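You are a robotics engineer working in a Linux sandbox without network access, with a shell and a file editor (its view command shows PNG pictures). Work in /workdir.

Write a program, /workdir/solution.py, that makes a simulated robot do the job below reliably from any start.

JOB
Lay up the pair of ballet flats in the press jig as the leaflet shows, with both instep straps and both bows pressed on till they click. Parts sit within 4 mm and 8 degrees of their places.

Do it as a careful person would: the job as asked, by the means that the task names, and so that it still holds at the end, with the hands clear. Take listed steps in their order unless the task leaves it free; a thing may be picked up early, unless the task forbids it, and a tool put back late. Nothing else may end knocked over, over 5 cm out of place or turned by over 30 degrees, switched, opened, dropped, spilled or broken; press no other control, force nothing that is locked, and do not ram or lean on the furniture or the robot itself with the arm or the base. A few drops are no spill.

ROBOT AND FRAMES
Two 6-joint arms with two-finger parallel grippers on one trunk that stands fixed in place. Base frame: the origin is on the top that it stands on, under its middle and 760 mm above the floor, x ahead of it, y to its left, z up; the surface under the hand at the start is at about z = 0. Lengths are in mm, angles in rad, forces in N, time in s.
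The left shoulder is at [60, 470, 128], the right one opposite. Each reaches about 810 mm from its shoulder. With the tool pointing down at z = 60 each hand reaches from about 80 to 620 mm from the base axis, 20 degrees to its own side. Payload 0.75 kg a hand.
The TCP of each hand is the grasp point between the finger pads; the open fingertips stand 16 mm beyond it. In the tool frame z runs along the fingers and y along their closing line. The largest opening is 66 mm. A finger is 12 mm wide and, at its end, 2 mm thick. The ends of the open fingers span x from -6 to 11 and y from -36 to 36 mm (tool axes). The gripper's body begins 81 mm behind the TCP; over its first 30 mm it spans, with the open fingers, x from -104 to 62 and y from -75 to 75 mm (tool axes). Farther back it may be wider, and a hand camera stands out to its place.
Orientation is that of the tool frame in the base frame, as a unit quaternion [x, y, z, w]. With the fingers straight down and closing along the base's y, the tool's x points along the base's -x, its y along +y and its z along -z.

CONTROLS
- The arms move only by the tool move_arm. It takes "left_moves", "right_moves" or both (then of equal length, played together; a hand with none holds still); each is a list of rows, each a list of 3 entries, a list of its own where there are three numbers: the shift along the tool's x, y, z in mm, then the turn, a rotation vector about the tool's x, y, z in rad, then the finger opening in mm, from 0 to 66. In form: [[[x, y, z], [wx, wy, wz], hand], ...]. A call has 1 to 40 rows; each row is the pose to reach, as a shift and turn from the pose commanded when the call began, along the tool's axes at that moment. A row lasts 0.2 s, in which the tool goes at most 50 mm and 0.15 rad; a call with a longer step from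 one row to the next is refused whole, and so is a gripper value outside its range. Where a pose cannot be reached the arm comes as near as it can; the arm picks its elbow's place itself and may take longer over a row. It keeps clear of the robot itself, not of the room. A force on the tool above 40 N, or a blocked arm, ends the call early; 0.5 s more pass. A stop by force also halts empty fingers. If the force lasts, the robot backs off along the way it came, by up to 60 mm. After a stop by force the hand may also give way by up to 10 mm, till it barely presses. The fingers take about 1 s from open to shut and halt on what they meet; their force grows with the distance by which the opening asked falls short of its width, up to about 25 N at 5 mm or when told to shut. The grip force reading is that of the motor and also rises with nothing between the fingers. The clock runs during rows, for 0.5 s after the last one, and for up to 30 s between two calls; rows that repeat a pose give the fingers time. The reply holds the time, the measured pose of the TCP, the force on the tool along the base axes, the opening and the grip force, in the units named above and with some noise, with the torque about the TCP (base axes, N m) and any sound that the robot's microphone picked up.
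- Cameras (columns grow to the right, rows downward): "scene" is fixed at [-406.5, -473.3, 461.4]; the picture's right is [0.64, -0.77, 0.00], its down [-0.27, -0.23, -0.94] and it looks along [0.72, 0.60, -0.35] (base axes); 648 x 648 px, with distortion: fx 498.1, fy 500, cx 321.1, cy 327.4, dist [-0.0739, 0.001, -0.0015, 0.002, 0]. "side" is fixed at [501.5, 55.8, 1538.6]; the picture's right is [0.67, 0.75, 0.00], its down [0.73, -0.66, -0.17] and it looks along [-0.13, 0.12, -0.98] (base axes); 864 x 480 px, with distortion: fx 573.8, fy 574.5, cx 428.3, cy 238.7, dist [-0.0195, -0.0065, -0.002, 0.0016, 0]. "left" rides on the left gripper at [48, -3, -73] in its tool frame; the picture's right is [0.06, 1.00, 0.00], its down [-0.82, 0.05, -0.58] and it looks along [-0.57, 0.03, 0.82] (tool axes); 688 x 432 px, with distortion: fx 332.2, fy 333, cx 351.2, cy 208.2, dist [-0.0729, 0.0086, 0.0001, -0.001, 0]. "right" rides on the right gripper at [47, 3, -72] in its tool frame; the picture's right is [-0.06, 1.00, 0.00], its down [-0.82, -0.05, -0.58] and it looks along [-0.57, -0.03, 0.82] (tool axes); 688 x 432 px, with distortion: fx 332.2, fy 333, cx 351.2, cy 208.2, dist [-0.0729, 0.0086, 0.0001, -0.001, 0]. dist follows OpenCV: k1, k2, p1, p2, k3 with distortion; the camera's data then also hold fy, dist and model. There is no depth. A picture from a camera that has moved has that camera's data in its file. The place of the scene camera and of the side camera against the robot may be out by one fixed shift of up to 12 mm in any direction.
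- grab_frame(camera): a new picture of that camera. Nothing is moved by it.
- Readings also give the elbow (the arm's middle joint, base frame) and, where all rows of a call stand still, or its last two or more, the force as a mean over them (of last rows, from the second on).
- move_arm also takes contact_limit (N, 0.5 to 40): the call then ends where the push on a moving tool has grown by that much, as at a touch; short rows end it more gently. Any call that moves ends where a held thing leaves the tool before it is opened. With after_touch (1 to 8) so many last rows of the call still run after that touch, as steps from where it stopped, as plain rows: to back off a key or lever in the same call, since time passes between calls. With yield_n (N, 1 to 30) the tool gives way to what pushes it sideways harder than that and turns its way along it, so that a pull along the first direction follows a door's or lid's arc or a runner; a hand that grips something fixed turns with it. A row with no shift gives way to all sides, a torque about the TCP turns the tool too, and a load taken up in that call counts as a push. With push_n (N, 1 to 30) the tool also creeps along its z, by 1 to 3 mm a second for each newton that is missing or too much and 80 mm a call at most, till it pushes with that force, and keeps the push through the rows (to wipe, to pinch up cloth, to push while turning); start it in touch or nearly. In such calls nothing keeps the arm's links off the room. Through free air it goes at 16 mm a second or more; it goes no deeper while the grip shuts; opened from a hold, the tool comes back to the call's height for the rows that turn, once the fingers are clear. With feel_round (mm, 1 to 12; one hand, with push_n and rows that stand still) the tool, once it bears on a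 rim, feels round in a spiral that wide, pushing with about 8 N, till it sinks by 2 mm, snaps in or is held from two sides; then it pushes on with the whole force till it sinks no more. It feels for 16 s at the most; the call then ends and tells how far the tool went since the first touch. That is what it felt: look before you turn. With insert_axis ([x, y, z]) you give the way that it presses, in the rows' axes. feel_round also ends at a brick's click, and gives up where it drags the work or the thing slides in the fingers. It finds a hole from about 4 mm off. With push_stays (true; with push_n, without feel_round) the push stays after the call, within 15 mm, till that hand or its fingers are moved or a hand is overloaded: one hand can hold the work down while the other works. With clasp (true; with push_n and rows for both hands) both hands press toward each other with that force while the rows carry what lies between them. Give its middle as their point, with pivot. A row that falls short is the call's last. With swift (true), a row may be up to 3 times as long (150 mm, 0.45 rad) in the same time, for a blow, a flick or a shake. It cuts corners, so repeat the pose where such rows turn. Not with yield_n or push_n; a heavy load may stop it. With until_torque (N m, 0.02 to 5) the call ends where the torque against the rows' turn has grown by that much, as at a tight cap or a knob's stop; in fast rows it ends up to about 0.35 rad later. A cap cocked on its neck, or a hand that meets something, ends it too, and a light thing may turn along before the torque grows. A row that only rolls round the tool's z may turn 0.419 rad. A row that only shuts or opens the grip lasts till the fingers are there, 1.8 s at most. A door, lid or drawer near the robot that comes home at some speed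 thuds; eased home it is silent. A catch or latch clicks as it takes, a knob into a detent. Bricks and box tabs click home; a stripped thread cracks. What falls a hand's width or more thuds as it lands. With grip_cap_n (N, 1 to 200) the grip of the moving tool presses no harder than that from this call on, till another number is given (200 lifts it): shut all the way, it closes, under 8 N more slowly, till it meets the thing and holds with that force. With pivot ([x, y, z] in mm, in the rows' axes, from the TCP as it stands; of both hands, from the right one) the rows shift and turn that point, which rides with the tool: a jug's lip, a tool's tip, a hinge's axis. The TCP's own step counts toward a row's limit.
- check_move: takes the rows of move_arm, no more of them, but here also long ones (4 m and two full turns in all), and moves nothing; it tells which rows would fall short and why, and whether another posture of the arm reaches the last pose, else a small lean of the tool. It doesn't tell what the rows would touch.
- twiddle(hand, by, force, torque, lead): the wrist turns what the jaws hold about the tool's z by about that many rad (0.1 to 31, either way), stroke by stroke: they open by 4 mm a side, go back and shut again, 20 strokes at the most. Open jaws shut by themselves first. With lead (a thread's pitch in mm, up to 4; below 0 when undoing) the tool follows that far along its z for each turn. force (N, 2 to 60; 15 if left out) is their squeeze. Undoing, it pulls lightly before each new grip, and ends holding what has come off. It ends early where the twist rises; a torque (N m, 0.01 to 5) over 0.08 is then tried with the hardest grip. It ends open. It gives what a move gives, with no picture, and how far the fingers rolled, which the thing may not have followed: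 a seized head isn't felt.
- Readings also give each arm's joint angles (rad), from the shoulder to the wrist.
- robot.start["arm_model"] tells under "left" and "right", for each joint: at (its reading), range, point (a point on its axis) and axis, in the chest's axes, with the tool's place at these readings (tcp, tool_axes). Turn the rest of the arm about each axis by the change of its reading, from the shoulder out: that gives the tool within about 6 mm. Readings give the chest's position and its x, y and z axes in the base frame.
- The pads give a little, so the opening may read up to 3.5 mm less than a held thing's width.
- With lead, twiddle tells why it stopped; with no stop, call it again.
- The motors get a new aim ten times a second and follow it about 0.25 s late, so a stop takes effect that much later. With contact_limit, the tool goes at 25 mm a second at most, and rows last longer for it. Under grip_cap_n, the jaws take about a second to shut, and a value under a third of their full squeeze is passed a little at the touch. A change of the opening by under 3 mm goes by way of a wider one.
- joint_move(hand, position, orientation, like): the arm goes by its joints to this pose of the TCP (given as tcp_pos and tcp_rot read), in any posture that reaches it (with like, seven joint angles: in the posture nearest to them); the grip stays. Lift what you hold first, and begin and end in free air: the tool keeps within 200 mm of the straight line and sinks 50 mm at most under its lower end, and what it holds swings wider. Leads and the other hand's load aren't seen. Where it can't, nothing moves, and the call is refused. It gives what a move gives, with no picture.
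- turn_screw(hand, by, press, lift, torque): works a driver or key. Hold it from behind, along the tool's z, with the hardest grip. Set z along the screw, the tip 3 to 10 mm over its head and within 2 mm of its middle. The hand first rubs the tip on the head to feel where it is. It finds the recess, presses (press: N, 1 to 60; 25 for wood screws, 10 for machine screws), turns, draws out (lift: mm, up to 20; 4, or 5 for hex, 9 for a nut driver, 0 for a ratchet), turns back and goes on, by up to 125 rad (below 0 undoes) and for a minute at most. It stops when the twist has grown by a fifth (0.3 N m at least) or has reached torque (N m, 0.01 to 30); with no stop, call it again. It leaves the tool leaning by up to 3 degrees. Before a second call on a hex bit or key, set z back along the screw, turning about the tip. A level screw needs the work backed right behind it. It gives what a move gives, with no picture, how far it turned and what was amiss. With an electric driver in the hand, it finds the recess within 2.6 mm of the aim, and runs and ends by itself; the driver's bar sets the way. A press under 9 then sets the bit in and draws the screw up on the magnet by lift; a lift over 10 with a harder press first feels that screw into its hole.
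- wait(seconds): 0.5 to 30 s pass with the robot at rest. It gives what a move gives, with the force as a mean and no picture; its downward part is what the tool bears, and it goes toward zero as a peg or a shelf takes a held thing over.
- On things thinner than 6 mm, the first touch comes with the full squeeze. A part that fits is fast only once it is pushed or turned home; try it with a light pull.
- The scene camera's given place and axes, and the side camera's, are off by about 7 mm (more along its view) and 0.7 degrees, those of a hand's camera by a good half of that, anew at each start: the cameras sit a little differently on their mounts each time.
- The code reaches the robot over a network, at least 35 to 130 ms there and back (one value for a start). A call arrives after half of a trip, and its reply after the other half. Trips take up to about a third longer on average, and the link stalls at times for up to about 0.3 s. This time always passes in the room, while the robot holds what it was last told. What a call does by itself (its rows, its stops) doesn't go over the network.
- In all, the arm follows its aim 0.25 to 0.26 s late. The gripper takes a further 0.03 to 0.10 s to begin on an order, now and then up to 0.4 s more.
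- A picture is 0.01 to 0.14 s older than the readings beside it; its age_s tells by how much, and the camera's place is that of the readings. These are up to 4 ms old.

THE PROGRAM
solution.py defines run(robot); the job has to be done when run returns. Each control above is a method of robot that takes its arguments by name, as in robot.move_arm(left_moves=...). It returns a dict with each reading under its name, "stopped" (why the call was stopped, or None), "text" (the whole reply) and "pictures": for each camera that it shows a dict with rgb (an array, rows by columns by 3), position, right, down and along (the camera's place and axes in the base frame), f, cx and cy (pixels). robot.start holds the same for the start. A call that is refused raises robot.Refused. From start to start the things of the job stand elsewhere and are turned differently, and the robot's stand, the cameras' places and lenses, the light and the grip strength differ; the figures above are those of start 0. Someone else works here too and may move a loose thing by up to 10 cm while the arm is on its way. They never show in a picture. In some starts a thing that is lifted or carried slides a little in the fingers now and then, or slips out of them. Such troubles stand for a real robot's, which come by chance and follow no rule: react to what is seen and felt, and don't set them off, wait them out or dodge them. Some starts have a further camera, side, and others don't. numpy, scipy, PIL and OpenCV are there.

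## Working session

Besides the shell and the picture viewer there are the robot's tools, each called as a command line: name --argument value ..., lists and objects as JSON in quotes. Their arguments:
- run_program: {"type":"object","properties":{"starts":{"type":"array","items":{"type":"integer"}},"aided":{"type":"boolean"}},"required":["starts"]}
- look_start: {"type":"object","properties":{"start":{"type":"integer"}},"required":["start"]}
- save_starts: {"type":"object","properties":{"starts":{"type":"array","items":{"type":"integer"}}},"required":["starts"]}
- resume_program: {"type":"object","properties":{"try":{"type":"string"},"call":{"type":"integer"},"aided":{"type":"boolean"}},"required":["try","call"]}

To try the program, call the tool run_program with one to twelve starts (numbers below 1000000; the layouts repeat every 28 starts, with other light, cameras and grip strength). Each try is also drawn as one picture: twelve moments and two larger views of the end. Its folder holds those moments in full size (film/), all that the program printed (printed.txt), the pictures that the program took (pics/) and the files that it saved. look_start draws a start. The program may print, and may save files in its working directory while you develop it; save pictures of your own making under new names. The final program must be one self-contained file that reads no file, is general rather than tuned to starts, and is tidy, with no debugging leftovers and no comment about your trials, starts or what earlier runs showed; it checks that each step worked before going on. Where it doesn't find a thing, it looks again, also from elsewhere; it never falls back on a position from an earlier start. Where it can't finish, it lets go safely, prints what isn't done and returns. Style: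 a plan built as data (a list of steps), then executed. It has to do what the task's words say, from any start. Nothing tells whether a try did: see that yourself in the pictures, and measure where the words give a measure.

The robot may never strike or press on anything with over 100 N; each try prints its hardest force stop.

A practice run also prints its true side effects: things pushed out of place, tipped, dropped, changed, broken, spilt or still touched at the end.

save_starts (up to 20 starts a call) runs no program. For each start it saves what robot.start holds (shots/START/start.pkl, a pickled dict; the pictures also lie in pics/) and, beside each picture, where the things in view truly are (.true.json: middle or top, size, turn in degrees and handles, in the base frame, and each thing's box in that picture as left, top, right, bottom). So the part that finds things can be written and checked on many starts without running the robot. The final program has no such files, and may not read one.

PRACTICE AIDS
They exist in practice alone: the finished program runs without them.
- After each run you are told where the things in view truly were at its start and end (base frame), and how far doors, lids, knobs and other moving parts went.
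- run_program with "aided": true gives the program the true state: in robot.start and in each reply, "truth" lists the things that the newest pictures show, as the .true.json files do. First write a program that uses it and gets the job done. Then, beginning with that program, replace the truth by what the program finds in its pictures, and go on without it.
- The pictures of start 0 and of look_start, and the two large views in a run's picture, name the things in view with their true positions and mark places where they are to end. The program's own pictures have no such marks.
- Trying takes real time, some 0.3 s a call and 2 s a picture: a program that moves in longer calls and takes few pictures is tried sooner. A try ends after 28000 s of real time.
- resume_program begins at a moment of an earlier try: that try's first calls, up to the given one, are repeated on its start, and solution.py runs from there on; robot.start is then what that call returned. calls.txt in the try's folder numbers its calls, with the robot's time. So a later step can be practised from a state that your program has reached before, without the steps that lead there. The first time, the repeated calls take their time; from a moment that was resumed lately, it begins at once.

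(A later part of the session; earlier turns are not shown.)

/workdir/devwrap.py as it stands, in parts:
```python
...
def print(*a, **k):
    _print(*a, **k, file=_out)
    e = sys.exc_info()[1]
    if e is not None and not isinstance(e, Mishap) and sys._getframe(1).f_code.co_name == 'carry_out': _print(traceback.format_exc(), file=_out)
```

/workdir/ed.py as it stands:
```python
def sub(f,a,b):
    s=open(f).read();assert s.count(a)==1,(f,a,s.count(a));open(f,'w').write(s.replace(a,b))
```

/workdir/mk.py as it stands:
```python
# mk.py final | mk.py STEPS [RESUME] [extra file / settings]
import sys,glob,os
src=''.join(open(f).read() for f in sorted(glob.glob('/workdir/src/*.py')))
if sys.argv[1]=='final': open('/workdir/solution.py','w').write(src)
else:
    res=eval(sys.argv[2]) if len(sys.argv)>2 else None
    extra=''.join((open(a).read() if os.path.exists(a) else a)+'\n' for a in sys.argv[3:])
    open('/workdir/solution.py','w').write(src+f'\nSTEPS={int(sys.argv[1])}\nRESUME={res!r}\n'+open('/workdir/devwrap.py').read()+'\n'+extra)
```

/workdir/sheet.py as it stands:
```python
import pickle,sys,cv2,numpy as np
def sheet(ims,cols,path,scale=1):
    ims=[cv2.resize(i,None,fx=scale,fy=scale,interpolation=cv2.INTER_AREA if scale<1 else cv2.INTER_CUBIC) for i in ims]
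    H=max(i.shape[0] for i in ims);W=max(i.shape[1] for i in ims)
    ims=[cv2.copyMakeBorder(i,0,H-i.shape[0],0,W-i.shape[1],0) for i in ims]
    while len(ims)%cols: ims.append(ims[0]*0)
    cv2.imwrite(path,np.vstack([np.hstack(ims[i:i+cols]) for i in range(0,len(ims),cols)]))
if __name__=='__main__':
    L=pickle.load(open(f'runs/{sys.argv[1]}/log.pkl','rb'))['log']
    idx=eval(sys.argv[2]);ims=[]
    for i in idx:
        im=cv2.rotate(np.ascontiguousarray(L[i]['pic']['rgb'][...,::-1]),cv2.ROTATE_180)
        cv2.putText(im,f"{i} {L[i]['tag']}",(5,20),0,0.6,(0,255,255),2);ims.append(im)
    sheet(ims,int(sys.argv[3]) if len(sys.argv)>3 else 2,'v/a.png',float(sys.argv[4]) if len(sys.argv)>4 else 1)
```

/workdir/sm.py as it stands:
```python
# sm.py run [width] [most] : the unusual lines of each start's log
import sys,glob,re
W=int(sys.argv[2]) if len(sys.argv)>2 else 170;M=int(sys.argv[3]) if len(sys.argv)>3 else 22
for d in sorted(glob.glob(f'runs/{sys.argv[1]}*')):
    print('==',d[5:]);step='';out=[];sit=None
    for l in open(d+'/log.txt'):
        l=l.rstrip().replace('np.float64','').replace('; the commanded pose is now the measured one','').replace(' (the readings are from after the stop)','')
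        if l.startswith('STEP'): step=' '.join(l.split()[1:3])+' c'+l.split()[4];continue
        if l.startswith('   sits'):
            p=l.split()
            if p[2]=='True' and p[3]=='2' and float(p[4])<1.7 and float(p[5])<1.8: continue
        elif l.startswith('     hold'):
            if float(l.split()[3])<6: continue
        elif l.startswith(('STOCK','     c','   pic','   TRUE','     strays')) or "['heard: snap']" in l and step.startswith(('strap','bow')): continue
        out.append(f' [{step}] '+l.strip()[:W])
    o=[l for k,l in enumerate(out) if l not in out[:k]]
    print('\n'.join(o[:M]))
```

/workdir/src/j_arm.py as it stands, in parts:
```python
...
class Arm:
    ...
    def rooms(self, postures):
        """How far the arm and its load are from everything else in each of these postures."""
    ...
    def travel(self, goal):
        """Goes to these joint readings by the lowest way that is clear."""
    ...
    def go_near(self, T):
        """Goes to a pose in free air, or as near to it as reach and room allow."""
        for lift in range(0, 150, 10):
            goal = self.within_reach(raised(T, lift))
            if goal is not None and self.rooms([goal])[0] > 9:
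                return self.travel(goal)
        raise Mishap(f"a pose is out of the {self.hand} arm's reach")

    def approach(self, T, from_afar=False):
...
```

View /workdir/v/a.png

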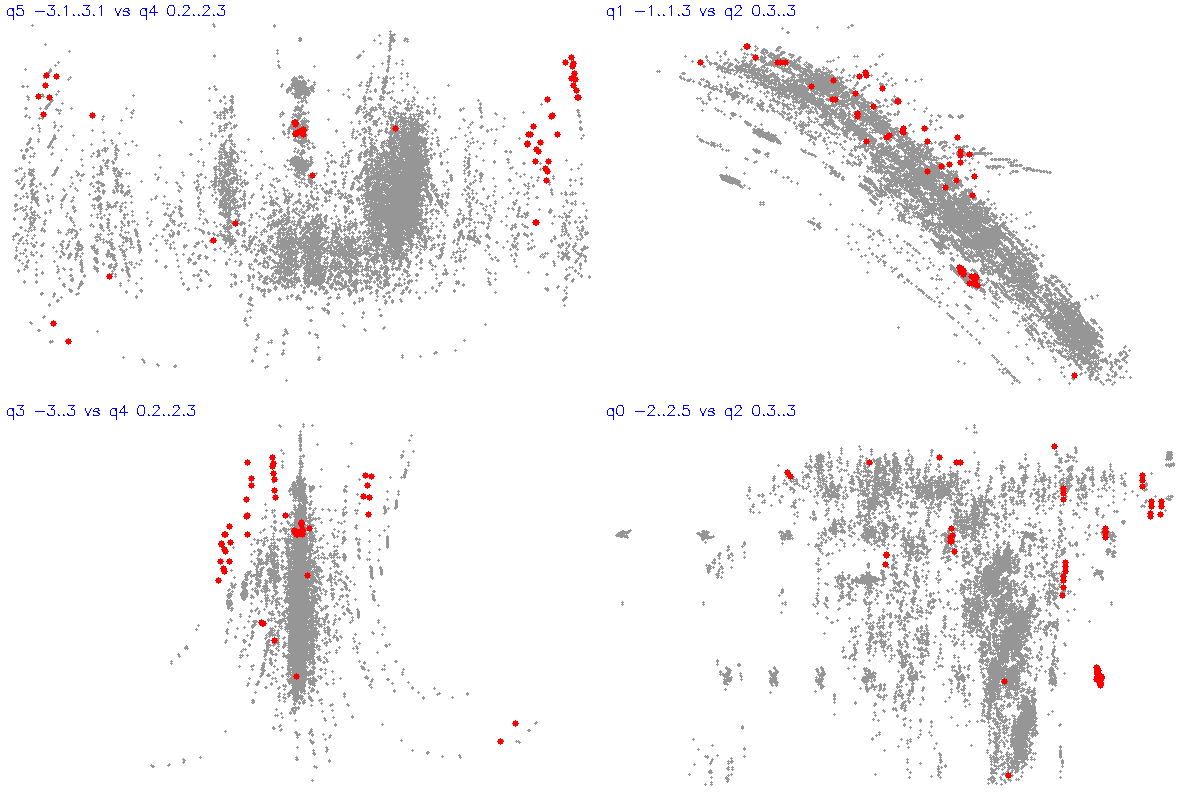

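```bash
cd /workdir && python3 - <<'E'
from ed import sub
sub('src/j_arm.py','''            if goal is not None and self.rooms([goal])[0] > 9:
                return self.travel(goal)
''','''            if goal is not None and self.rooms([goal])[0] > 9:
                with contextlib.suppress(Refusal):
                    return self.travel(goal)
''')
E
cp -r src old/src8; python3 mk.py 18 None "DROPS=0.25" && python3 -c "import solution"; rm -f log.txt
```

```text
(no output)
```

run_program --starts '[84,85,86,87,88,89,90,91,92,93]' --aided true

```text
start 84: the program ran to its end; ended at 1444 s after 1374 calls; force stops 0; side effects: none; picture: runs/025_start84/film.png
truly, at the start (base frame, mm): low heel middle [551.0, 501.0, 7.0], turned -50.0 degrees; left cup sole middle [294.0, 385.0, 7.0], turned -98.0 degrees; steel shank middle [382.0, 634.0, 17.0], turned -101.0 degrees; forefoot cushion middle [311.0, 648.0, 17.0], turned -101.0 degrees; left insole middle [304.0, 568.0, 17.0], turned -101.0 degrees; gel heel pad middle [250.0, 659.0, 18.0], turned -101.0 degrees; left pink upper middle [87.0, 245.0, 22.0], turned 167.0 degrees; low heel middle [318.0, -318.0, 7.0], turned 100.0 degrees; right cup sole middle [300.0, -53.0, 7.0], turned -89.0 degrees; steel shank middle [240.0, -230.0, 17.0], turned -90.0 degrees; forefoot cushion middle [313.0, -230.0, 17.0], turned -90.0 degrees; right insole middle [295.0, -150.0, 17.0], turned -90.0 degrees; gel heel pad middle [375.0, -230.0, 18.0], turned -90.0 degrees; right pink upper middle [287.0, 38.0, 22.0], turned -85.0 degrees; instep strap middle [471.0, 765.0, 15.0], turned 164.0 degrees; white bow middle [515.0, 594.0, 5.0], turned -63.0 degrees
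truly, at the end (base frame, mm): low heel middle [248.0, 252.0, 17.0], turned -90.0 degrees; left cup sole middle [319.0, 251.0, 25.0], turned -90.0 degrees; steel shank middle [299.0, 250.0, 23.0], turned -90.0 degrees; forefoot cushion middle [360.0, 250.0, 23.0], turned -90.0 degrees; left insole middle [319.0, 251.0, 27.0], turned -90.0 degrees; gel heel pad middle [251.0, 250.0, 28.0], turned -90.0 degrees; left pink upper middle [320.0, 251.0, 50.0], turned -90.0 degrees; low heel middle [248.0, 148.0, 17.0], turned -90.0 degrees; right cup sole middle [319.0, 147.0, 25.0], turned -90.0 degrees; steel shank middle [299.0, 147.0, 23.0], turned 90.0 degrees; forefoot cushion middle [360.0, 147.0, 23.0], turned -91.0 degrees; right insole middle [318.0, 147.0, 27.0], turned -90.0 degrees; gel heel pad middle [251.0, 147.0, 28.0], turned -90.0 degrees; right pink upper middle [320.0, 147.0, 50.0], turned -90.0 degrees; instep strap middle [308.0, 252.0, 62.0], turned 90.0 degrees; white bow middle [371.0, 248.0, 64.0], turned -90.0 degrees

start 85: the program ran to its end; ended at 1914 s after 1854 calls; force stops 2, the hardest at 47 N; side effects: none; picture: runs/025_start85/film.png
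truly, at the start (base frame, mm): low heel middle [488.0, 410.0, 7.0], turned -49.0 degrees; left cup sole middle [300.0, 352.0, 7.0], turned -92.0 degrees; steel shank middle [378.0, 525.0, 17.0], turned -87.0 degrees; forefoot cushion middle [305.0, 521.0, 17.0], turned -87.0 degrees; left insole middle [316.0, 442.0, 17.0], turned -87.0 degrees; gel heel pad middle [243.0, 519.0, 18.0], turned -87.0 degrees; left pink upper middle [289.0, 254.0, 22.0], turned -84.0 degrees; low heel middle [149.0, -142.0, 7.0], turned -14.0 degrees; right cup sole middle [307.0, -154.0, 7.0], turned -92.0 degrees; steel shank middle [259.0, -331.0, 17.0], turned -95.0 degrees; forefoot cushion middle [332.0, -337.0, 17.0], turned -95.0 degrees; right insole middle [321.0, -256.0, 17.0], turned -95.0 degrees; gel heel pad middle [393.0, -343.0, 18.0], turned -95.0 degrees; right pink upper middle [303.0, -68.0, 22.0], turned -92.0 degrees; instep strap middle [390.0, 604.0, 15.0], turned 64.0 degrees; white bow middle [457.0, 561.0, 5.0], turned -133.0 degrees
truly, at the end (base frame, mm): low heel middle [248.0, 152.0, 17.0], turned -89.0 degrees; left cup sole middle [319.0, 151.0, 25.0], turned -90.0 degrees; steel shank middle [301.0, 151.0, 23.0], turned -89.0 degrees; forefoot cushion middle [361.0, 151.0, 23.0], turned -88.0 degrees; left insole middle [320.0, 151.0, 27.0], turned -90.0 degrees; gel heel pad middle [253.0, 151.0, 28.0], turned -90.0 degrees; left pink upper middle [320.0, 151.0, 50.0], turned -89.0 degrees; low heel middle [249.0, 47.0, 17.0], turned -90.0 degrees; right cup sole middle [320.0, 47.0, 25.0], turned -90.0 degrees; steel shank middle [301.0, 48.0, 23.0], turned 89.0 degrees; forefoot cushion middle [360.0, 46.0, 23.0], turned 90.0 degrees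; right insole middle [320.0, 47.0, 27.0], turned -90.0 degrees; gel heel pad middle [253.0, 47.0, 28.0], turned -90.0 degrees; right pink upper middle [320.0, 47.0, 50.0], turned -90.0 degrees; instep strap middle [308.0, 153.0, 62.0], turned 91.0 degrees; white bow middle [371.0, 150.0, 64.0], turned -89.0 degrees

start 86: the program ran to its end; ended at 781 s after 743 calls; force stops 11, the hardest at 61 N; side effects: none; picture: runs/025_start86/film.png
truly, at the start (base frame, mm): low heel middle [322.0, 533.0, 7.0], turned 42.0 degrees; left cup sole middle [321.0, 182.0, 7.0], turned -132.0 degrees; steel shank middle [362.0, 407.0, 17.0], turned -93.0 degrees; forefoot cushion middle [289.0, 411.0, 17.0], turned -93.0 degrees; left insole middle [292.0, 331.0, 17.0], turned -93.0 degrees; gel heel pad middle [227.0, 415.0, 18.0], turned -93.0 degrees; left pink upper middle [103.0, 188.0, 22.0], turned 4.0 degrees; low heel middle [389.0, -185.0, 7.0], turned 93.0 degrees; right cup sole middle [211.0, -248.0, 7.0], turned -74.0 degrees; steel shank middle [226.0, -476.0, 17.0], turned -92.0 degrees; forefoot cushion middle [299.0, -478.0, 17.0], turned -92.0 degrees; right insole middle [283.0, -397.0, 17.0], turned -92.0 degrees; gel heel pad middle [361.0, -479.0, 18.0], turned -92.0 degrees; right pink upper middle [97.0, -37.0, 22.0], turned -4.0 degrees; instep strap middle [544.0, 347.0, 15.0], turned 31.0 degrees; white bow middle [466.0, 322.0, 5.0], turned -116.0 degrees
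truly, at the end (base frame, mm): low heel middle [248.0, 52.0, 17.0], turned -90.0 degrees; left cup sole middle [319.0, 52.0, 25.0], turned -90.0 degrees; steel shank middle [299.0, 51.0, 23.0], turned -90.0 degrees; forefoot cushion middle [361.0, 52.0, 23.0], turned -89.0 degrees; left insole middle [311.0, 142.0, 2.0], turned 91.0 degrees; gel heel pad middle [227.0, 415.0, 18.0], turned -93.0 degrees; left pink upper middle [104.0, 181.0, 22.0], turned -2.0 degrees; low heel middle [248.0, -52.0, 17.0], turned -90.0 degrees; right cup sole middle [319.0, -52.0, 25.0], turned -90.0 degrees; steel shank middle [300.0, -52.0, 23.0], turned -91.0 degrees; forefoot cushion middle [360.0, -52.0, 23.0], turned -91.0 degrees; right insole middle [283.0, -397.0, 17.0], turned -92.0 degrees; gel heel pad middle [361.0, -479.0, 18.0], turned -92.0 degrees; right pink upper middle [97.0, -37.0, 22.0], turned -4.0 degrees; instep strap middle [544.0, 347.0, 15.0], turned 31.0 degrees; white bow middle [466.0, 322.0, 5.0], turned -116.0 degrees

start 87: the program ran to its end; ended at 975 s after 901 calls; force stops 0; side effects: none; picture: runs/025_start87/film.png
truly, at the start (base frame, mm): low heel middle [477.0, 513.0, 7.0], turned 29.0 degrees; left cup sole middle [300.0, 439.0, 7.0], turned -83.0 degrees; steel shank middle [387.0, 666.0, 17.0], turned -92.0 degrees; forefoot cushion middle [315.0, 669.0, 17.0], turned -92.0 degrees; left insole middle [319.0, 588.0, 17.0], turned -92.0 degrees; gel heel pad middle [253.0, 671.0, 18.0], turned -92.0 degrees; left pink upper middle [236.0, 342.0, 22.0], turned -89.0 degrees; low heel middle [122.0, -206.0, 7.0], turned 89.0 degrees; right cup sole middle [300.0, -53.0, 7.0], turned -89.0 degrees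; steel shank middle [233.0, -229.0, 17.0], turned -92.0 degrees; forefoot cushion middle [306.0, -231.0, 17.0], turned -92.0 degrees; right insole middle [291.0, -150.0, 17.0], turned -92.0 degrees; gel heel pad middle [368.0, -233.0, 18.0], turned -92.0 degrees; right pink upper middle [303.0, 32.0, 22.0], turned -92.0 degrees; instep strap middle [161.0, 612.0, 15.0], turned 178.0 degrees; white bow middle [455.0, 637.0, 5.0], turned -98.0 degrees
truly, at the end (base frame, mm): low heel middle [248.0, 252.0, 17.0], turned -89.0 degrees; left cup sole middle [319.0, 251.0, 25.0], turned -90.0 degrees; steel shank middle [300.0, 148.0, 23.0], turned -90.0 degrees; forefoot cushion middle [360.0, 251.0, 23.0], turned -90.0 degrees; left insole middle [319.0, 588.0, 17.0], turned -92.0 degrees; gel heel pad middle [253.0, 671.0, 18.0], turned -92.0 degrees; left pink upper middle [236.0, 342.0, 22.0], turned -89.0 degrees; low heel middle [248.0, 148.0, 17.0], turned -89.0 degrees; right cup sole middle [319.0, 148.0, 25.0], turned -90.0 degrees; steel shank middle [300.0, 251.0, 23.0], turned 90.0 degrees; forefoot cushion middle [306.0, 64.0, 15.0], turned -91.0 degrees; right insole middle [291.0, -150.0, 17.0], turned -92.0 degrees; gel heel pad middle [368.0, -233.0, 18.0], turned -92.0 degrees; right pink upper middle [303.0, 32.0, 22.0], turned -92.0 degrees; instep strap middle [161.0, 612.0, 15.0], turned 178.0 degrees; white bow middle [455.0, 637.0, 5.0], turned -98.0 degrees

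start 88: the program ran to its end; ended at 1161 s after 1130 calls; force stops 0; side effects: none; picture: runs/025_start88/film.png
truly, at the start (base frame, mm): low heel middle [322.0, 163.0, 7.0], turned 146.0 degrees; left cup sole middle [300.0, 254.0, 7.0], turned -88.0 degrees; steel shank middle [360.0, 430.0, 17.0], turned -90.0 degrees; forefoot cushion middle [287.0, 430.0, 17.0], turned -90.0 degrees; left insole middle [295.0, 350.0, 17.0], turned -90.0 degrees; gel heel pad middle [225.0, 430.0, 18.0], turned -90.0 degrees; left pink upper middle [142.0, 47.0, 22.0], turned -152.0 degrees; low heel middle [541.0, -336.0, 7.0], turned -38.0 degrees; right cup sole middle [205.0, -252.0, 7.0], turned -91.0 degrees; steel shank middle [241.0, -447.0, 17.0], turned -92.0 degrees; forefoot cushion middle [314.0, -450.0, 17.0], turned -92.0 degrees; right insole middle [299.0, -370.0, 17.0], turned -92.0 degrees; gel heel pad middle [376.0, -452.0, 18.0], turned -92.0 degrees; right pink upper middle [305.0, -164.0, 22.0], turned -94.0 degrees; instep strap middle [537.0, 453.0, 15.0], turned -65.0 degrees; white bow middle [537.0, 374.0, 5.0], turned -69.0 degrees
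truly, at the end (base frame, mm): low heel middle [249.0, 52.0, 17.0], turned -90.0 degrees; left cup sole middle [319.0, 52.0, 25.0], turned -91.0 degrees; steel shank middle [300.0, 53.0, 23.0], turned -90.0 degrees; forefoot cushion middle [360.0, 52.0, 23.0], turned -91.0 degrees; left insole middle [319.0, 52.0, 27.0], turned -90.0 degrees; gel heel pad middle [251.0, 54.0, 28.0], turned -90.0 degrees; left pink upper middle [320.0, 52.0, 50.0], turned -91.0 degrees; low heel middle [248.0, -52.0, 17.0], turned -90.0 degrees; right cup sole middle [319.0, -52.0, 25.0], turned -89.0 degrees; steel shank middle [300.0, -53.0, 23.0], turned -90.0 degrees; forefoot cushion middle [360.0, -50.0, 23.0], turned -89.0 degrees; right insole middle [319.0, -52.0, 27.0], turned -89.0 degrees; gel heel pad middle [251.0, -53.0, 28.0], turned -89.0 degrees; right pink upper middle [319.0, -52.0, 50.0], turned -90.0 degrees; instep strap middle [308.0, 54.0, 62.0], turned -91.0 degrees; white bow middle [371.0, 49.0, 64.0], turned 89.0 degrees

start 89: the program ran to its end; ended at 254 s after 228 calls; force stops 0; side effects: none; picture: runs/025_start89/film.png
truly, at the start (base frame, mm): low heel middle [602.0, 676.0, 7.0], turned 172.0 degrees; left cup sole middle [61.0, 674.0, 7.0], turned -7.0 degrees; steel shank middle [367.0, 633.0, 17.0], turned -96.0 degrees; forefoot cushion middle [294.0, 641.0, 17.0], turned -96.0 degrees; left insole middle [294.0, 560.0, 17.0], turned -96.0 degrees; gel heel pad middle [233.0, 647.0, 18.0], turned -96.0 degrees; left pink upper middle [325.0, 448.0, 22.0], turned -89.0 degrees; low heel middle [102.0, -193.0, 7.0], turned 159.0 degrees; right cup sole middle [238.0, -69.0, 7.0], turned -88.0 degrees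; steel shank middle [248.0, -267.0, 17.0], turned -102.0 degrees; forefoot cushion middle [320.0, -282.0, 17.0], turned -102.0 degrees; right insole middle [318.0, -200.0, 17.0], turned -102.0 degrees; gel heel pad middle [381.0, -295.0, 18.0], turned -102.0 degrees; right pink upper middle [126.0, 144.0, 22.0], turned 11.0 degrees; instep strap middle [531.0, 540.0, 15.0], turned 63.0 degrees; white bow middle [434.0, 520.0, 5.0], turned -87.0 degrees
truly, at the end (base frame, mm): low heel middle [249.0, 252.0, 17.0], turned -90.0 degrees; left cup sole middle [43.0, 606.0, 7.0], turned -7.0 degrees; steel shank middle [367.0, 633.0, 17.0], turned -96.0 degrees; forefoot cushion middle [294.0, 641.0, 17.0], turned -96.0 degrees; left insole middle [294.0, 560.0, 17.0], turned -96.0 degrees; gel heel pad middle [233.0, 647.0, 18.0], turned -96.0 degrees; left pink upper middle [325.0, 448.0, 22.0], turned -89.0 degrees; low heel middle [249.0, 147.0, 17.0], turned -90.0 degrees; right cup sole middle [238.0, -69.0, 7.0], turned -88.0 degrees; steel shank middle [248.0, -267.0, 17.0], turned -102.0 degrees; forefoot cushion middle [320.0, -282.0, 17.0], turned -102.0 degrees; right insole middle [318.0, -200.0, 17.0], turned -102.0 degrees; gel heel pad middle [381.0, -295.0, 18.0], turned -102.0 degrees; right pink upper middle [126.0, 144.0, 22.0], turned 11.0 degrees; instep strap middle [531.0, 540.0, 15.0], turned 63.0 degrees; white bow middle [434.0, 520.0, 5.0], turned -87.0 degrees

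start 90: the program ran to its end; ended at 741 s after 758 calls; force stops 0; side effects: none; picture: runs/025_start90/film.png
truly, at the start (base frame, mm): low heel middle [447.0, 181.0, 7.0], turned -105.0 degrees; left cup sole middle [300.0, 252.0, 7.0], turned -92.0 degrees; steel shank middle [375.0, 431.0, 17.0], turned -86.0 degrees; forefoot cushion middle [302.0, 426.0, 17.0], turned -86.0 degrees; left insole middle [316.0, 347.0, 17.0], turned -86.0 degrees; gel heel pad middle [241.0, 421.0, 18.0], turned -86.0 degrees; left pink upper middle [303.0, 167.0, 22.0], turned -89.0 degrees; low heel middle [134.0, -308.0, 7.0], turned 0.0 degrees; right cup sole middle [300.0, -253.0, 7.0], turned -89.0 degrees; steel shank middle [256.0, -441.0, 17.0], turned -83.0 degrees; forefoot cushion middle [329.0, -432.0, 17.0], turned -83.0 degrees; right insole middle [301.0, -355.0, 17.0], turned -83.0 degrees; gel heel pad middle [390.0, -425.0, 18.0], turned -83.0 degrees; right pink upper middle [250.0, -155.0, 22.0], turned -94.0 degrees; instep strap middle [38.0, 323.0, 15.0], turned -157.0 degrees; white bow middle [487.0, 290.0, 5.0], turned -108.0 degrees
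truly, at the end (base frame, mm): low heel middle [248.0, 52.0, 17.0], turned -89.0 degrees; left cup sole middle [319.0, 53.0, 25.0], turned -90.0 degrees; steel shank middle [299.0, 53.0, 23.0], turned 91.0 degrees; forefoot cushion middle [360.0, 53.0, 23.0], turned -90.0 degrees; left insole middle [319.0, 53.0, 27.0], turned -90.0 degrees; gel heel pad middle [252.0, 52.0, 28.0], turned -89.0 degrees; left pink upper middle [319.0, 53.0, 50.0], turned -90.0 degrees; low heel middle [248.0, -52.0, 17.0], turned -90.0 degrees; right cup sole middle [319.0, -52.0, 25.0], turned -90.0 degrees; steel shank middle [299.0, -52.0, 23.0], turned -90.0 degrees; forefoot cushion middle [360.0, -51.0, 23.0], turned -90.0 degrees; right insole middle [319.0, -52.0, 27.0], turned -90.0 degrees; gel heel pad middle [251.0, -52.0, 28.0], turned -90.0 degrees; right pink upper middle [319.0, -52.0, 50.0], turned -90.0 degrees; instep strap middle [38.0, 323.0, 15.0], turned -157.0 degrees; white bow middle [487.0, 290.0, 5.0], turned -108.0 degrees

start 91: the program ran to its end; ended at 809 s after 740 calls; force stops 0; side effects: none; picture: runs/025_start91/film.png
truly, at the start (base frame, mm): low heel middle [420.0, 263.0, 7.0], turned 47.0 degrees; left cup sole middle [236.0, 212.0, 7.0], turned -101.0 degrees; steel shank middle [385.0, 457.0, 17.0], turned -92.0 degrees; forefoot cushion middle [313.0, 459.0, 17.0], turned -92.0 degrees; left insole middle [318.0, 379.0, 17.0], turned -92.0 degrees; gel heel pad middle [251.0, 460.0, 18.0], turned -92.0 degrees; left pink upper middle [134.0, 20.0, 22.0], turned -173.0 degrees; low heel middle [376.0, -161.0, 7.0], turned -35.0 degrees; right cup sole middle [326.0, -266.0, 7.0], turned -91.0 degrees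; steel shank middle [262.0, -470.0, 17.0], turned -79.0 degrees; forefoot cushion middle [334.0, -456.0, 17.0], turned -79.0 degrees; right insole middle [301.0, -381.0, 17.0], turned -79.0 degrees; gel heel pad middle [395.0, -444.0, 18.0], turned -79.0 degrees; right pink upper middle [104.0, -237.0, 22.0], turned -172.0 degrees; instep strap middle [443.0, 171.0, 15.0], turned -35.0 degrees; white bow middle [476.0, 392.0, 5.0], turned -95.0 degrees
truly, at the end (base frame, mm): low heel middle [248.0, 52.0, 17.0], turned -90.0 degrees; left cup sole middle [319.0, 53.0, 25.0], turned -90.0 degrees; steel shank middle [301.0, 53.0, 23.0], turned -90.0 degrees; forefoot cushion middle [252.0, 603.0, 2.0], turned 91.0 degrees; left insole middle [318.0, 379.0, 17.0], turned -92.0 degrees; gel heel pad middle [251.0, 460.0, 18.0], turned -92.0 degrees; left pink upper middle [134.0, 20.0, 22.0], turned -173.0 degrees; low heel middle [249.0, -53.0, 17.0], turned -89.0 degrees; right cup sole middle [320.0, -52.0, 25.0], turned -89.0 degrees; steel shank middle [301.0, -53.0, 23.0], turned -89.0 degrees; forefoot cushion middle [334.0, -456.0, 17.0], turned -79.0 degrees; right insole middle [301.0, -381.0, 17.0], turned -79.0 degrees; gel heel pad middle [395.0, -444.0, 18.0], turned -79.0 degrees; right pink upper middle [104.0, -237.0, 22.0], turned -172.0 degrees; instep strap middle [443.0, 171.0, 15.0], turned -35.0 degrees; white bow middle [476.0, 392.0, 5.0], turned -95.0 degrees

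start 92: the program ran to its end; ended at 1222 s after 1181 calls; force stops 0; side effects: none; picture: runs/025_start92/film.png
truly, at the start (base frame, mm): low heel middle [462.0, 458.0, 7.0], turned -18.0 degrees; left cup sole middle [143.0, 278.0, 7.0], turned 180.0 degrees; steel shank middle [363.0, 532.0, 17.0], turned -94.0 degrees; forefoot cushion middle [290.0, 537.0, 17.0], turned -94.0 degrees; left insole middle [292.0, 457.0, 17.0], turned -94.0 degrees; gel heel pad middle [228.0, 542.0, 18.0], turned -94.0 degrees; left pink upper middle [301.0, 284.0, 22.0], turned -86.0 degrees; low heel middle [503.0, -202.0, 7.0], turned 174.0 degrees; right cup sole middle [348.0, -160.0, 7.0], turned -94.0 degrees; steel shank middle [236.0, -340.0, 17.0], turned -93.0 degrees; forefoot cushion middle [309.0, -343.0, 17.0], turned -93.0 degrees; right insole middle [295.0, -263.0, 17.0], turned -93.0 degrees; gel heel pad middle [371.0, -346.0, 18.0], turned -93.0 degrees; right pink upper middle [22.0, -179.0, 22.0], turned 158.0 degrees; instep strap middle [536.0, 454.0, 15.0], turned -30.0 degrees; white bow middle [459.0, 532.0, 5.0], turned -86.0 degrees
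truly, at the end (base frame, mm): low heel middle [248.0, 152.0, 17.0], turned -89.0 degrees; left cup sole middle [319.0, 151.0, 25.0], turned -90.0 degrees; steel shank middle [299.0, 151.0, 23.0], turned -90.0 degrees; forefoot cushion middle [360.0, 151.0, 23.0], turned -89.0 degrees; left insole middle [319.0, 151.0, 27.0], turned -90.0 degrees; gel heel pad middle [251.0, 151.0, 28.0], turned -89.0 degrees; left pink upper middle [319.0, 152.0, 50.0], turned -89.0 degrees; low heel middle [248.0, 48.0, 17.0], turned -91.0 degrees; right cup sole middle [319.0, 48.0, 25.0], turned -90.0 degrees; steel shank middle [300.0, 48.0, 23.0], turned -90.0 degrees; forefoot cushion middle [360.0, 47.0, 23.0], turned 91.0 degrees; right insole middle [319.0, 48.0, 27.0], turned -90.0 degrees; gel heel pad middle [251.0, 47.0, 28.0], turned -90.0 degrees; right pink upper middle [320.0, 48.0, 50.0], turned -90.0 degrees; instep strap middle [307.0, 153.0, 62.0], turned -89.0 degrees; white bow middle [370.0, 150.0, 64.0], turned -90.0 degrees

start 93: the program ran to its end; ended at 212 s after 200 calls; force stops 0; side effects: none; picture: runs/025_start93/film.png
truly, at the start (base frame, mm): low heel middle [530.0, 352.0, 7.0], turned 96.0 degrees; left cup sole middle [201.0, 350.0, 7.0], turned -71.0 degrees; steel shank middle [372.0, 563.0, 17.0], turned -85.0 degrees; forefoot cushion middle [299.0, 557.0, 17.0], turned -85.0 degrees; left insole middle [314.0, 478.0, 17.0], turned -85.0 degrees; gel heel pad middle [237.0, 552.0, 18.0], turned -85.0 degrees; left pink upper middle [137.0, 87.0, 22.0], turned -169.0 degrees; low heel middle [561.0, -205.0, 7.0], turned -149.0 degrees; right cup sole middle [302.0, -164.0, 7.0], turned -103.0 degrees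; steel shank middle [259.0, -350.0, 17.0], turned -93.0 degrees; forefoot cushion middle [331.0, -354.0, 17.0], turned -93.0 degrees; right insole middle [318.0, -273.0, 17.0], turned -93.0 degrees; gel heel pad middle [393.0, -358.0, 18.0], turned -93.0 degrees; right pink upper middle [340.0, -52.0, 22.0], turned -88.0 degrees; instep strap middle [326.0, 258.0, 15.0], turned 176.0 degrees; white bow middle [588.0, 439.0, 5.0], turned -87.0 degrees
truly, at the end (base frame, mm): low heel middle [248.0, 152.0, 17.0], turned -89.0 degrees; left cup sole middle [201.0, 350.0, 7.0], turned -71.0 degrees; steel shank middle [372.0, 563.0, 17.0], turned -85.0 degrees; forefoot cushion middle [299.0, 557.0, 17.0], turned -85.0 degrees; left insole middle [314.0, 478.0, 17.0], turned -85.0 degrees; gel heel pad middle [237.0, 552.0, 18.0], turned -85.0 degrees; left pink upper middle [137.0, 87.0, 22.0], turned -169.0 degrees; low heel middle [248.0, 48.0, 17.0], turned -91.0 degrees; right cup sole middle [302.0, -164.0, 7.0], turned -103.0 degrees; steel shank middle [259.0, -350.0, 17.0], turned -93.0 degrees; forefoot cushion middle [331.0, -354.0, 17.0], turned -93.0 degrees; right insole middle [318.0, -273.0, 17.0], turned -93.0 degrees; gel heel pad middle [393.0, -358.0, 18.0], turned -93.0 degrees; right pink upper middle [340.0, -52.0, 22.0], turned -88.0 degrees; instep strap middle [326.0, 258.0, 15.0], turned 176.0 degrees; white bow middle [588.0, 439.0, 5.0], turned -87.0 degrees
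```

```bash
cd /workdir && for s in 86 87 89 90 91 93; do python3 sm.py 025_start$s 210 200 | grep -v "sits shank True" | (head -1; tail -14); done
```

```text
== 025_start86

 [insole 1 c457] lay left insole: a move was stopped (stopped (left hand): the force on the tool passed its limit at 50 N)
 [insole 1 c457] RELAY insole+1 top(0, 180) [306.2 135.2  -1.5] yaw 180 lean 5 q0.94
 [insole 1 c457] !! 739 joint_move ['stopped (left hand): the force on the tool passed its limit at 44 N']
 [insole 1 c457] lay left insole: a move was stopped (stopped (left hand): the force on the tool passed its limit at 44 N)
 [withdraw: 0 c742] NOT DONE lay left insole; lay right insole; lay left gel; lay right gel; lay left upper; lay right upper; lay left strap; lay right strap; lay left bow; lay right bow; check right upper; check right strap; chec
 [withdraw: 0 c742] END call 743 real 899 cpu 54
== 025_start87
== 025_start89
== 025_start90
== 025_start91
== 025_start93
```

```bash
cd /workdir && for s in 86 87 89 90 91 93; do python3 sm.py 025_start$s 170 200 > a.txt; head -1 a.txt;  grep -v "sits shank True" a.txt | tail -n 15; done
```

```text
== 025_start86
 [insole 1 c457] lay left insole: a move was stopped (stopped (left hand): the force on the tool passed its limit at 48 N)
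 [insole 1 c457] RELAY insole+1 top(0, 180) [306.2 135.4  -1.5] yaw -180 lean 5 q0.94
 [insole 1 c457] hold left cost 42.2 [25.0, 2.2, 5.3, 1.2, -0.0, 43.1, 12.0] lean 42
 [insole 1 c457] !! 676 joint_move ['stopped (left hand): the force on the tool passed its limit at 53 N']
 [insole 1 c457] lay left insole: a move was stopped (stopped (left hand): the force on the tool passed its limit at 53 N)
 [insole 1 c457] RELAY insole+1 top(0, 180) [306.2 135.1  -1.5] yaw 180 lean 5 q0.94
 [insole 1 c457] !! 700 joint_move ['stopped (left hand): the force on the tool passed its limit at 49 N']
 [insole 1 c457] lay left insole: a move was stopped (stopped (left hand): the force on the tool passed its limit at 49 N)
 [insole 1 c457] !! 718 joint_move ['stopped (left hand): the force on the tool passed its limit at 50 N']
 [insole 1 c457] lay left insole: a move was stopped (stopped (left hand): the force on the tool passed its limit at 50 N)
 [insole 1 c457] RELAY insole+1 top(0, 180) [306.2 135.2  -1.5] yaw 180 lean 5 q0.94
 [insole 1 c457] !! 739 joint_move ['stopped (left hand): the force on the tool passed its limit at 44 N']
 [insole 1 c457] lay left insole: a move was stopped (stopped (left hand): the force on the tool passed its limit at 44 N)
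 [withdraw: 0 c742] NOT DONE lay left insole; lay right insole; lay left gel; lay right gel; lay left upper; lay right upper; lay left strap; lay right strap; lay left bow; lay right bow; ch
 [withdraw: 0 c742] END call 743 real 899 cpu 54
== 025_start87
== 025_start87
 [heel 1 c69] sits heel True 2 0.8 1.9 TRUE [248.0, 252.0, 17.0] 1.0 tilt 0
 [heel -1 c104] RELAY heel+1 top() [ 120.3 -206.6    3.8] yaw 179 lean 0 q0.95
 [shank 1 c264] SEARCH shank 11 views cpu 8: shank+1 top() [ 230.9 -234.2   15.2] yaw 178 lean 0 q0.91 TRUE [233.0, -229.0, 17.0] -2.0 tilt 0
 [shank 1 c264] RELAY shank+1 top() [ 230.9 -234.2   15.2] yaw 178 lean 0 q0.91
 [cushion -1 c457] RELAY cushion+1 top() [ 303.1 -236.    17. ] yaw 178 lean 0 q0.98
 [cushion -1 c457] DROP cushion way [310.  92.  87.]
 [cushion -1 c457] lay right cushion: dropped on purpose
 [cushion -1 c457] LOST cushion [318.  90. 101.]
 [cushion -1 c457] SEARCH cushion 40 views cpu 6: TRUE [306.0, 64.0, 15.0] -1.0 tilt 122
 [cushion -1 c457] lay right cushion: no cushion is to be seen
 [cushion -1 c457] SEARCH cushion 40 views cpu 7: TRUE [306.0, 64.0, 15.0] -1.0 tilt 122
 [withdraw: 0 c900] NOT DONE lay right cushion; lay left insole; lay right insole; lay left gel; lay right gel; lay left upper; lay right upper; lay left strap; lay right strap; lay left bow
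 [withdraw: 0 c900] END call 901 real 1011 cpu 68
== 025_start89
== 025_start89
 [heel -1 c107] REFUSED 124 joint_move it found no way there; nothing moved
 [heel -1 c107] DROP heel way [228. -37.  94.]
 [heel -1 c107] lay right heel: dropped on purpose
 [heel -1 c107] LOST heel [226. -35. 110.]
 [heel -1 c107] SEARCH heel 4 views cpu 2: heel+1 top() [248.1 -54.4  15.7] yaw 60 lean 11 q0.78 TRUE [247.0, -55.0, 18.0] 61.0 tilt 11
 [sole 1 c187] LOST sole [ 62. 674.  -0.]
 [sole 1 c187] lay left sole: the sole is not where it was
 [sole 1 c187] SEARCH sole 4 views cpu 6: sole+1 top() [ 44.5 606.4   6.7] yaw 83 lean 0 q0.70 TRUE [43.0, 606.0, 7.0] 83.0 tilt 0
 [sole 1 c187] RELAY sole+1 top() [ 44.5 606.4   6.7] yaw 83 lean 0 q0.70
 [sole 1 c187] lay left sole: the sole cannot be fetched from where it lies
 [withdraw: 0 c227] NOT DONE lay left sole; lay right sole; lay left shank; lay right shank; lay left cushion; lay right cushion; lay left insole; lay right insole; lay left gel; lay right g
 [withdraw: 0 c227] END call 228 real 296 cpu 34
== 025_start90
== 025_start90
 [cushion -1 c414] DROP cushion lift [ 330. -437.   54.]
 [cushion -1 c414] lay right cushion: dropped on purpose
 [cushion -1 c414] LOST cushion [ 329. -436.   70.]
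 [cushion -1 c414] SEARCH cushion 4 views cpu 2: cushion+1 top() [ 328.3 -437.    16.8] yaw 7 lean 1 q0.90 TRUE [327.0, -432.0, 17.0] 7.0 tilt 0
 [gel -1 c616] sits gel True 3 0.6 1.6 TRUE [251.0, -52.0, 28.0] 0.0 tilt 0
 [upper 1 c659] sits upper True 4 0.8 0.6 TRUE [319.0, 53.0, 50.0] 0.0 tilt 0
 [strap 1 c745] RELAY strap+1 top() [ 46.4 319.7  14.8] yaw -68 lean 0 q0.94
 [strap 1 c745] lay left strap: the strap cannot be fetched from where it lies
 [withdraw: 0 c757] NOT DONE lay left strap; lay right strap; lay left bow; lay right bow; check right upper; check right strap; check right bow; check left upper; check left strap; check le
 [withdraw: 0 c757] END call 758 real 900 cpu 47
== 025_start91
 [shank -1 c556] lay right shank: the fingers shut to 0 mm on the shank
 [shank -1 c556] RELAY shank+1 top() [284.8 -27.8  17.1] yaw 179 lean 3 q0.82
 [shank -1 c556] hold right cost 57.6 [0.0, 0.0, 8.8, 1.0, 0.0, 11.4, 12.0] lean 3
 [shank -1 c556] RELAY shank+1 top() [283.3 -31.   16.9] yaw 178 lean 4 q0.82
 [shank -1 c556] hold right cost 63.5 [0.0, 0.0, 9.2, 1.0, 0.0, 11.4, 12.0] lean 4
 [shank -1 c556] RELAY shank+1 top() [281.7 -30.4  17.5] yaw -180 lean 4 q0.82
 [shank -1 c556] hold right cost 65.9 [0.0, 0.0, 8.9, 1.0, 0.0, 11.4, 12.0] lean 4
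 [shank -1 c556] RELAY shank+1 top() [280.5 -30.3  17.7] yaw -180 lean 5 q0.82
 [shank -1 c556] hold right cost 69.2 [0.0, 0.0, 8.7, 1.0, 0.0, 11.4, 12.0] lean 5
 [shank -1 c556] RELAY shank+1 top() [280.3 -30.5  18.3] yaw -179 lean 6 q0.82
 [shank -1 c556] hold right cost 70.8 [0.0, 0.0, 8.3, 1.0, 0.0, 11.4, 12.0] lean 6
 [shank -1 c556] RELAY shank+1 top() [280.  -30.6  18.6] yaw -179 lean 7 q0.82
 [shank -1 c556] hold right cost 74.1 [0.0, 0.0, 8.1, 1.0, 0.0, 11.4, 12.0] lean 7
 [withdraw: 0 c739] NOT DONE lay right shank; lay left cushion; lay right cushion; lay left insole; lay right insole; lay left gel; lay right gel; lay left upper; lay right upper; lay left s
 [withdraw: 0 c739] END call 740 real 896 cpu 73
== 025_start93
== 025_start93
 [heel 1 c69] RELAY heel+1 top() [529.1 355.2   3.7] yaw -174 lean 0 q0.99
 [sole 1 c183] RELAY sole+1 top() [200.1 350.4   6.8] yaw 19 lean 0 q0.83
 [sole 1 c183] lay left sole: the sole cannot be fetched from where it lies
 [withdraw: 0 c199] NOT DONE lay left sole; lay right sole; lay left shank; lay right shank; lay left cushion; lay right cushion; lay left insole; lay right insole; lay left gel; lay right g
 [withdraw: 0 c199] END call 200 real 291 cpu 31
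```

```bash
cd /workdir && cat rp.py; grep -h "RELAY\|hold " runs/023_start65/log.txt | head -8; grep -h -A3 "STEP strap 1" runs/022_start62/log.txt runs/011_start34/log.txt | cut -c1-150; ls runs/025_start93/film | head -20; python3 - <<'E'
import cv2,numpy as np
ims=[cv2.imread(f'/workdir/runs/025_start{s}/film.png') for s in (93,90,89)]
print([i.shape for i in ims])
E
```

```text
# offline replay of a dev run
import glob,pickle,sys,time,os,builtins
_src=''.join(open(f).read() for f in sorted(glob.glob('/workdir/src/*.py')))
_dev=open('/workdir/devwrap.py').read().split('_print = print')[0]
open('/workdir/_all.py','w').write(_src+'\n'+_dev)
exec(compile(_src+'\n'+_dev,'/workdir/_all.py','exec'))
from sheet import sheet
DRAW=False;VERBOSE=False
def rundir(name): return sorted(glob.glob(f'/workdir/runs/{name}*'))[-1]
def decode(r):
    r=dict(r)
    if r.get('pictures'): r['pictures']={k:dict(v,rgb=np.ascontiguousarray(cv2.imdecode(v['rgb'],1)[...,::-1])) for k,v in r['pictures'].items()}
    return r
class Done(BaseException): pass
class Fake:
    class Refused(Exception): pass
    def __init__(s,C,n=0): s.start=C['start'];s.log=C['log'];s.i=n
    def __getattr__(s,name):
        if name.startswith('__'): raise AttributeError(name)
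        def call(**kw):
            if s.i>=len(s.log): raise Done
            if s.log[s.i][0]!=name:
                if name=='grab_frame':
                    while s.log[s.i][0]!=name: s.i+=1
                else: return s.last
            nm,k,r=s.log[s.i];s.i+=1
            if isinstance(r,str): raise s.Refused(r)
            if name!='grab_frame': s.last=r
            return decode(r)
        return call
def state(name,step):
    d=rundir(name);C=pickle.load(open(d+'/calls.pkl','rb'));S=pickle.load(open(d+'/snaps.pkl','rb'))
    f=Fake(C);spy=Spy(f);w=Worker(spy);restore(w,S[step]);f.i=spy.n;return w,C
def sights_of(w,C,calls=None):
    """all pictures of a run as sights: {picture number: (sight, call index, truth)}"""
    out={};n=0;last=C['start']
    for i,e in enumerate(C['log']):
        if e is None: continue
        nm,kw,r=e
        if isinstance(r,str): continue
        if nm=='grab_frame':
            n+=1
            if calls is None or n in calls:
                h=kw['camera'];S=Sight(w.world,h,inverse(h,pose(last[h+'_tcp_pos'],Rotation.from_quat(last[h+'_tcp_rot']).as_matrix())),Picture(decode(r)['pictures'][h],w.casts[h]),last[h+'_gripper_width'],w.dice);S.truth=r.get('truth');S.call=i+1;out[n]=S
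        else: last=r
    return out
def zoom(S,things,box,k=4,wire=False,rot=True):
    x0,y0,x1,y1=box;W,H=S.picture.size
    im=np.clip(S.picture.rgb[...,::-1],0,255).astype(np.uint8)[::-1,::-1][y0:y1,x0:x1]
    im=cv2.resize(((im/255.)**.7*255).astype(np.uint8),None,fx=k,fy=k,interpolation=cv2.INTER_CUBIC)
    def px(p): return ((np.array([W-1,H-1])-S.picture.pixels(p)-[x0,y0])+.5)*k-.5
    for t in things:
        T=S.expected(t)
        m=Marks.in_sight(S.picture,t.meshes,T,S.others(t),most=600)
        for u in px(carry(T,m.points)): cv2.circle(im,(int(u[0]*8),int(u[1]*8)),9,(0,255,0),-1,cv2.LINE_AA,3)
    return im
   RELAY heel+1 top0 [530.8 353.1   3.7] yaw -174 lean 0 q0.99
     hold left cost 3.2 [ 0.   0.   1.   5.5  1.6 49.6] lean 16
     hold left cost 0.0 [ 7.   0.   1.8  5.5  0.  45.6] lean 0
     hold right cost 0.8 [ 7.   0.   1.8  5.5  0.  45.6] lean 0
     hold left cost 6.8 [-25.    1.8   2.6   5.5   0.   50.4] lean 26
     hold right cost 0.6 [-25.    1.8   2.6   5.5   0.   50.4] lean 0
     hold left cost 0.0 [-25.    1.8   2.6   5.5   0.   50.4] lean 0
     hold left cost 0.0 [ 0.   0.  -1.5  1.   0.  11.4] lean 0
00_0s.png
01_16s.png
02_27s.png
03_43s.png
04_54s.png
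05_98s.png
06_110s.png
07_130s.png
08_145s.png
09_170s.png
10_189s.png
11_212s.png
[(1000, 1280, 3), (1000, 1280, 3), (1000, 1280, 3)]
```

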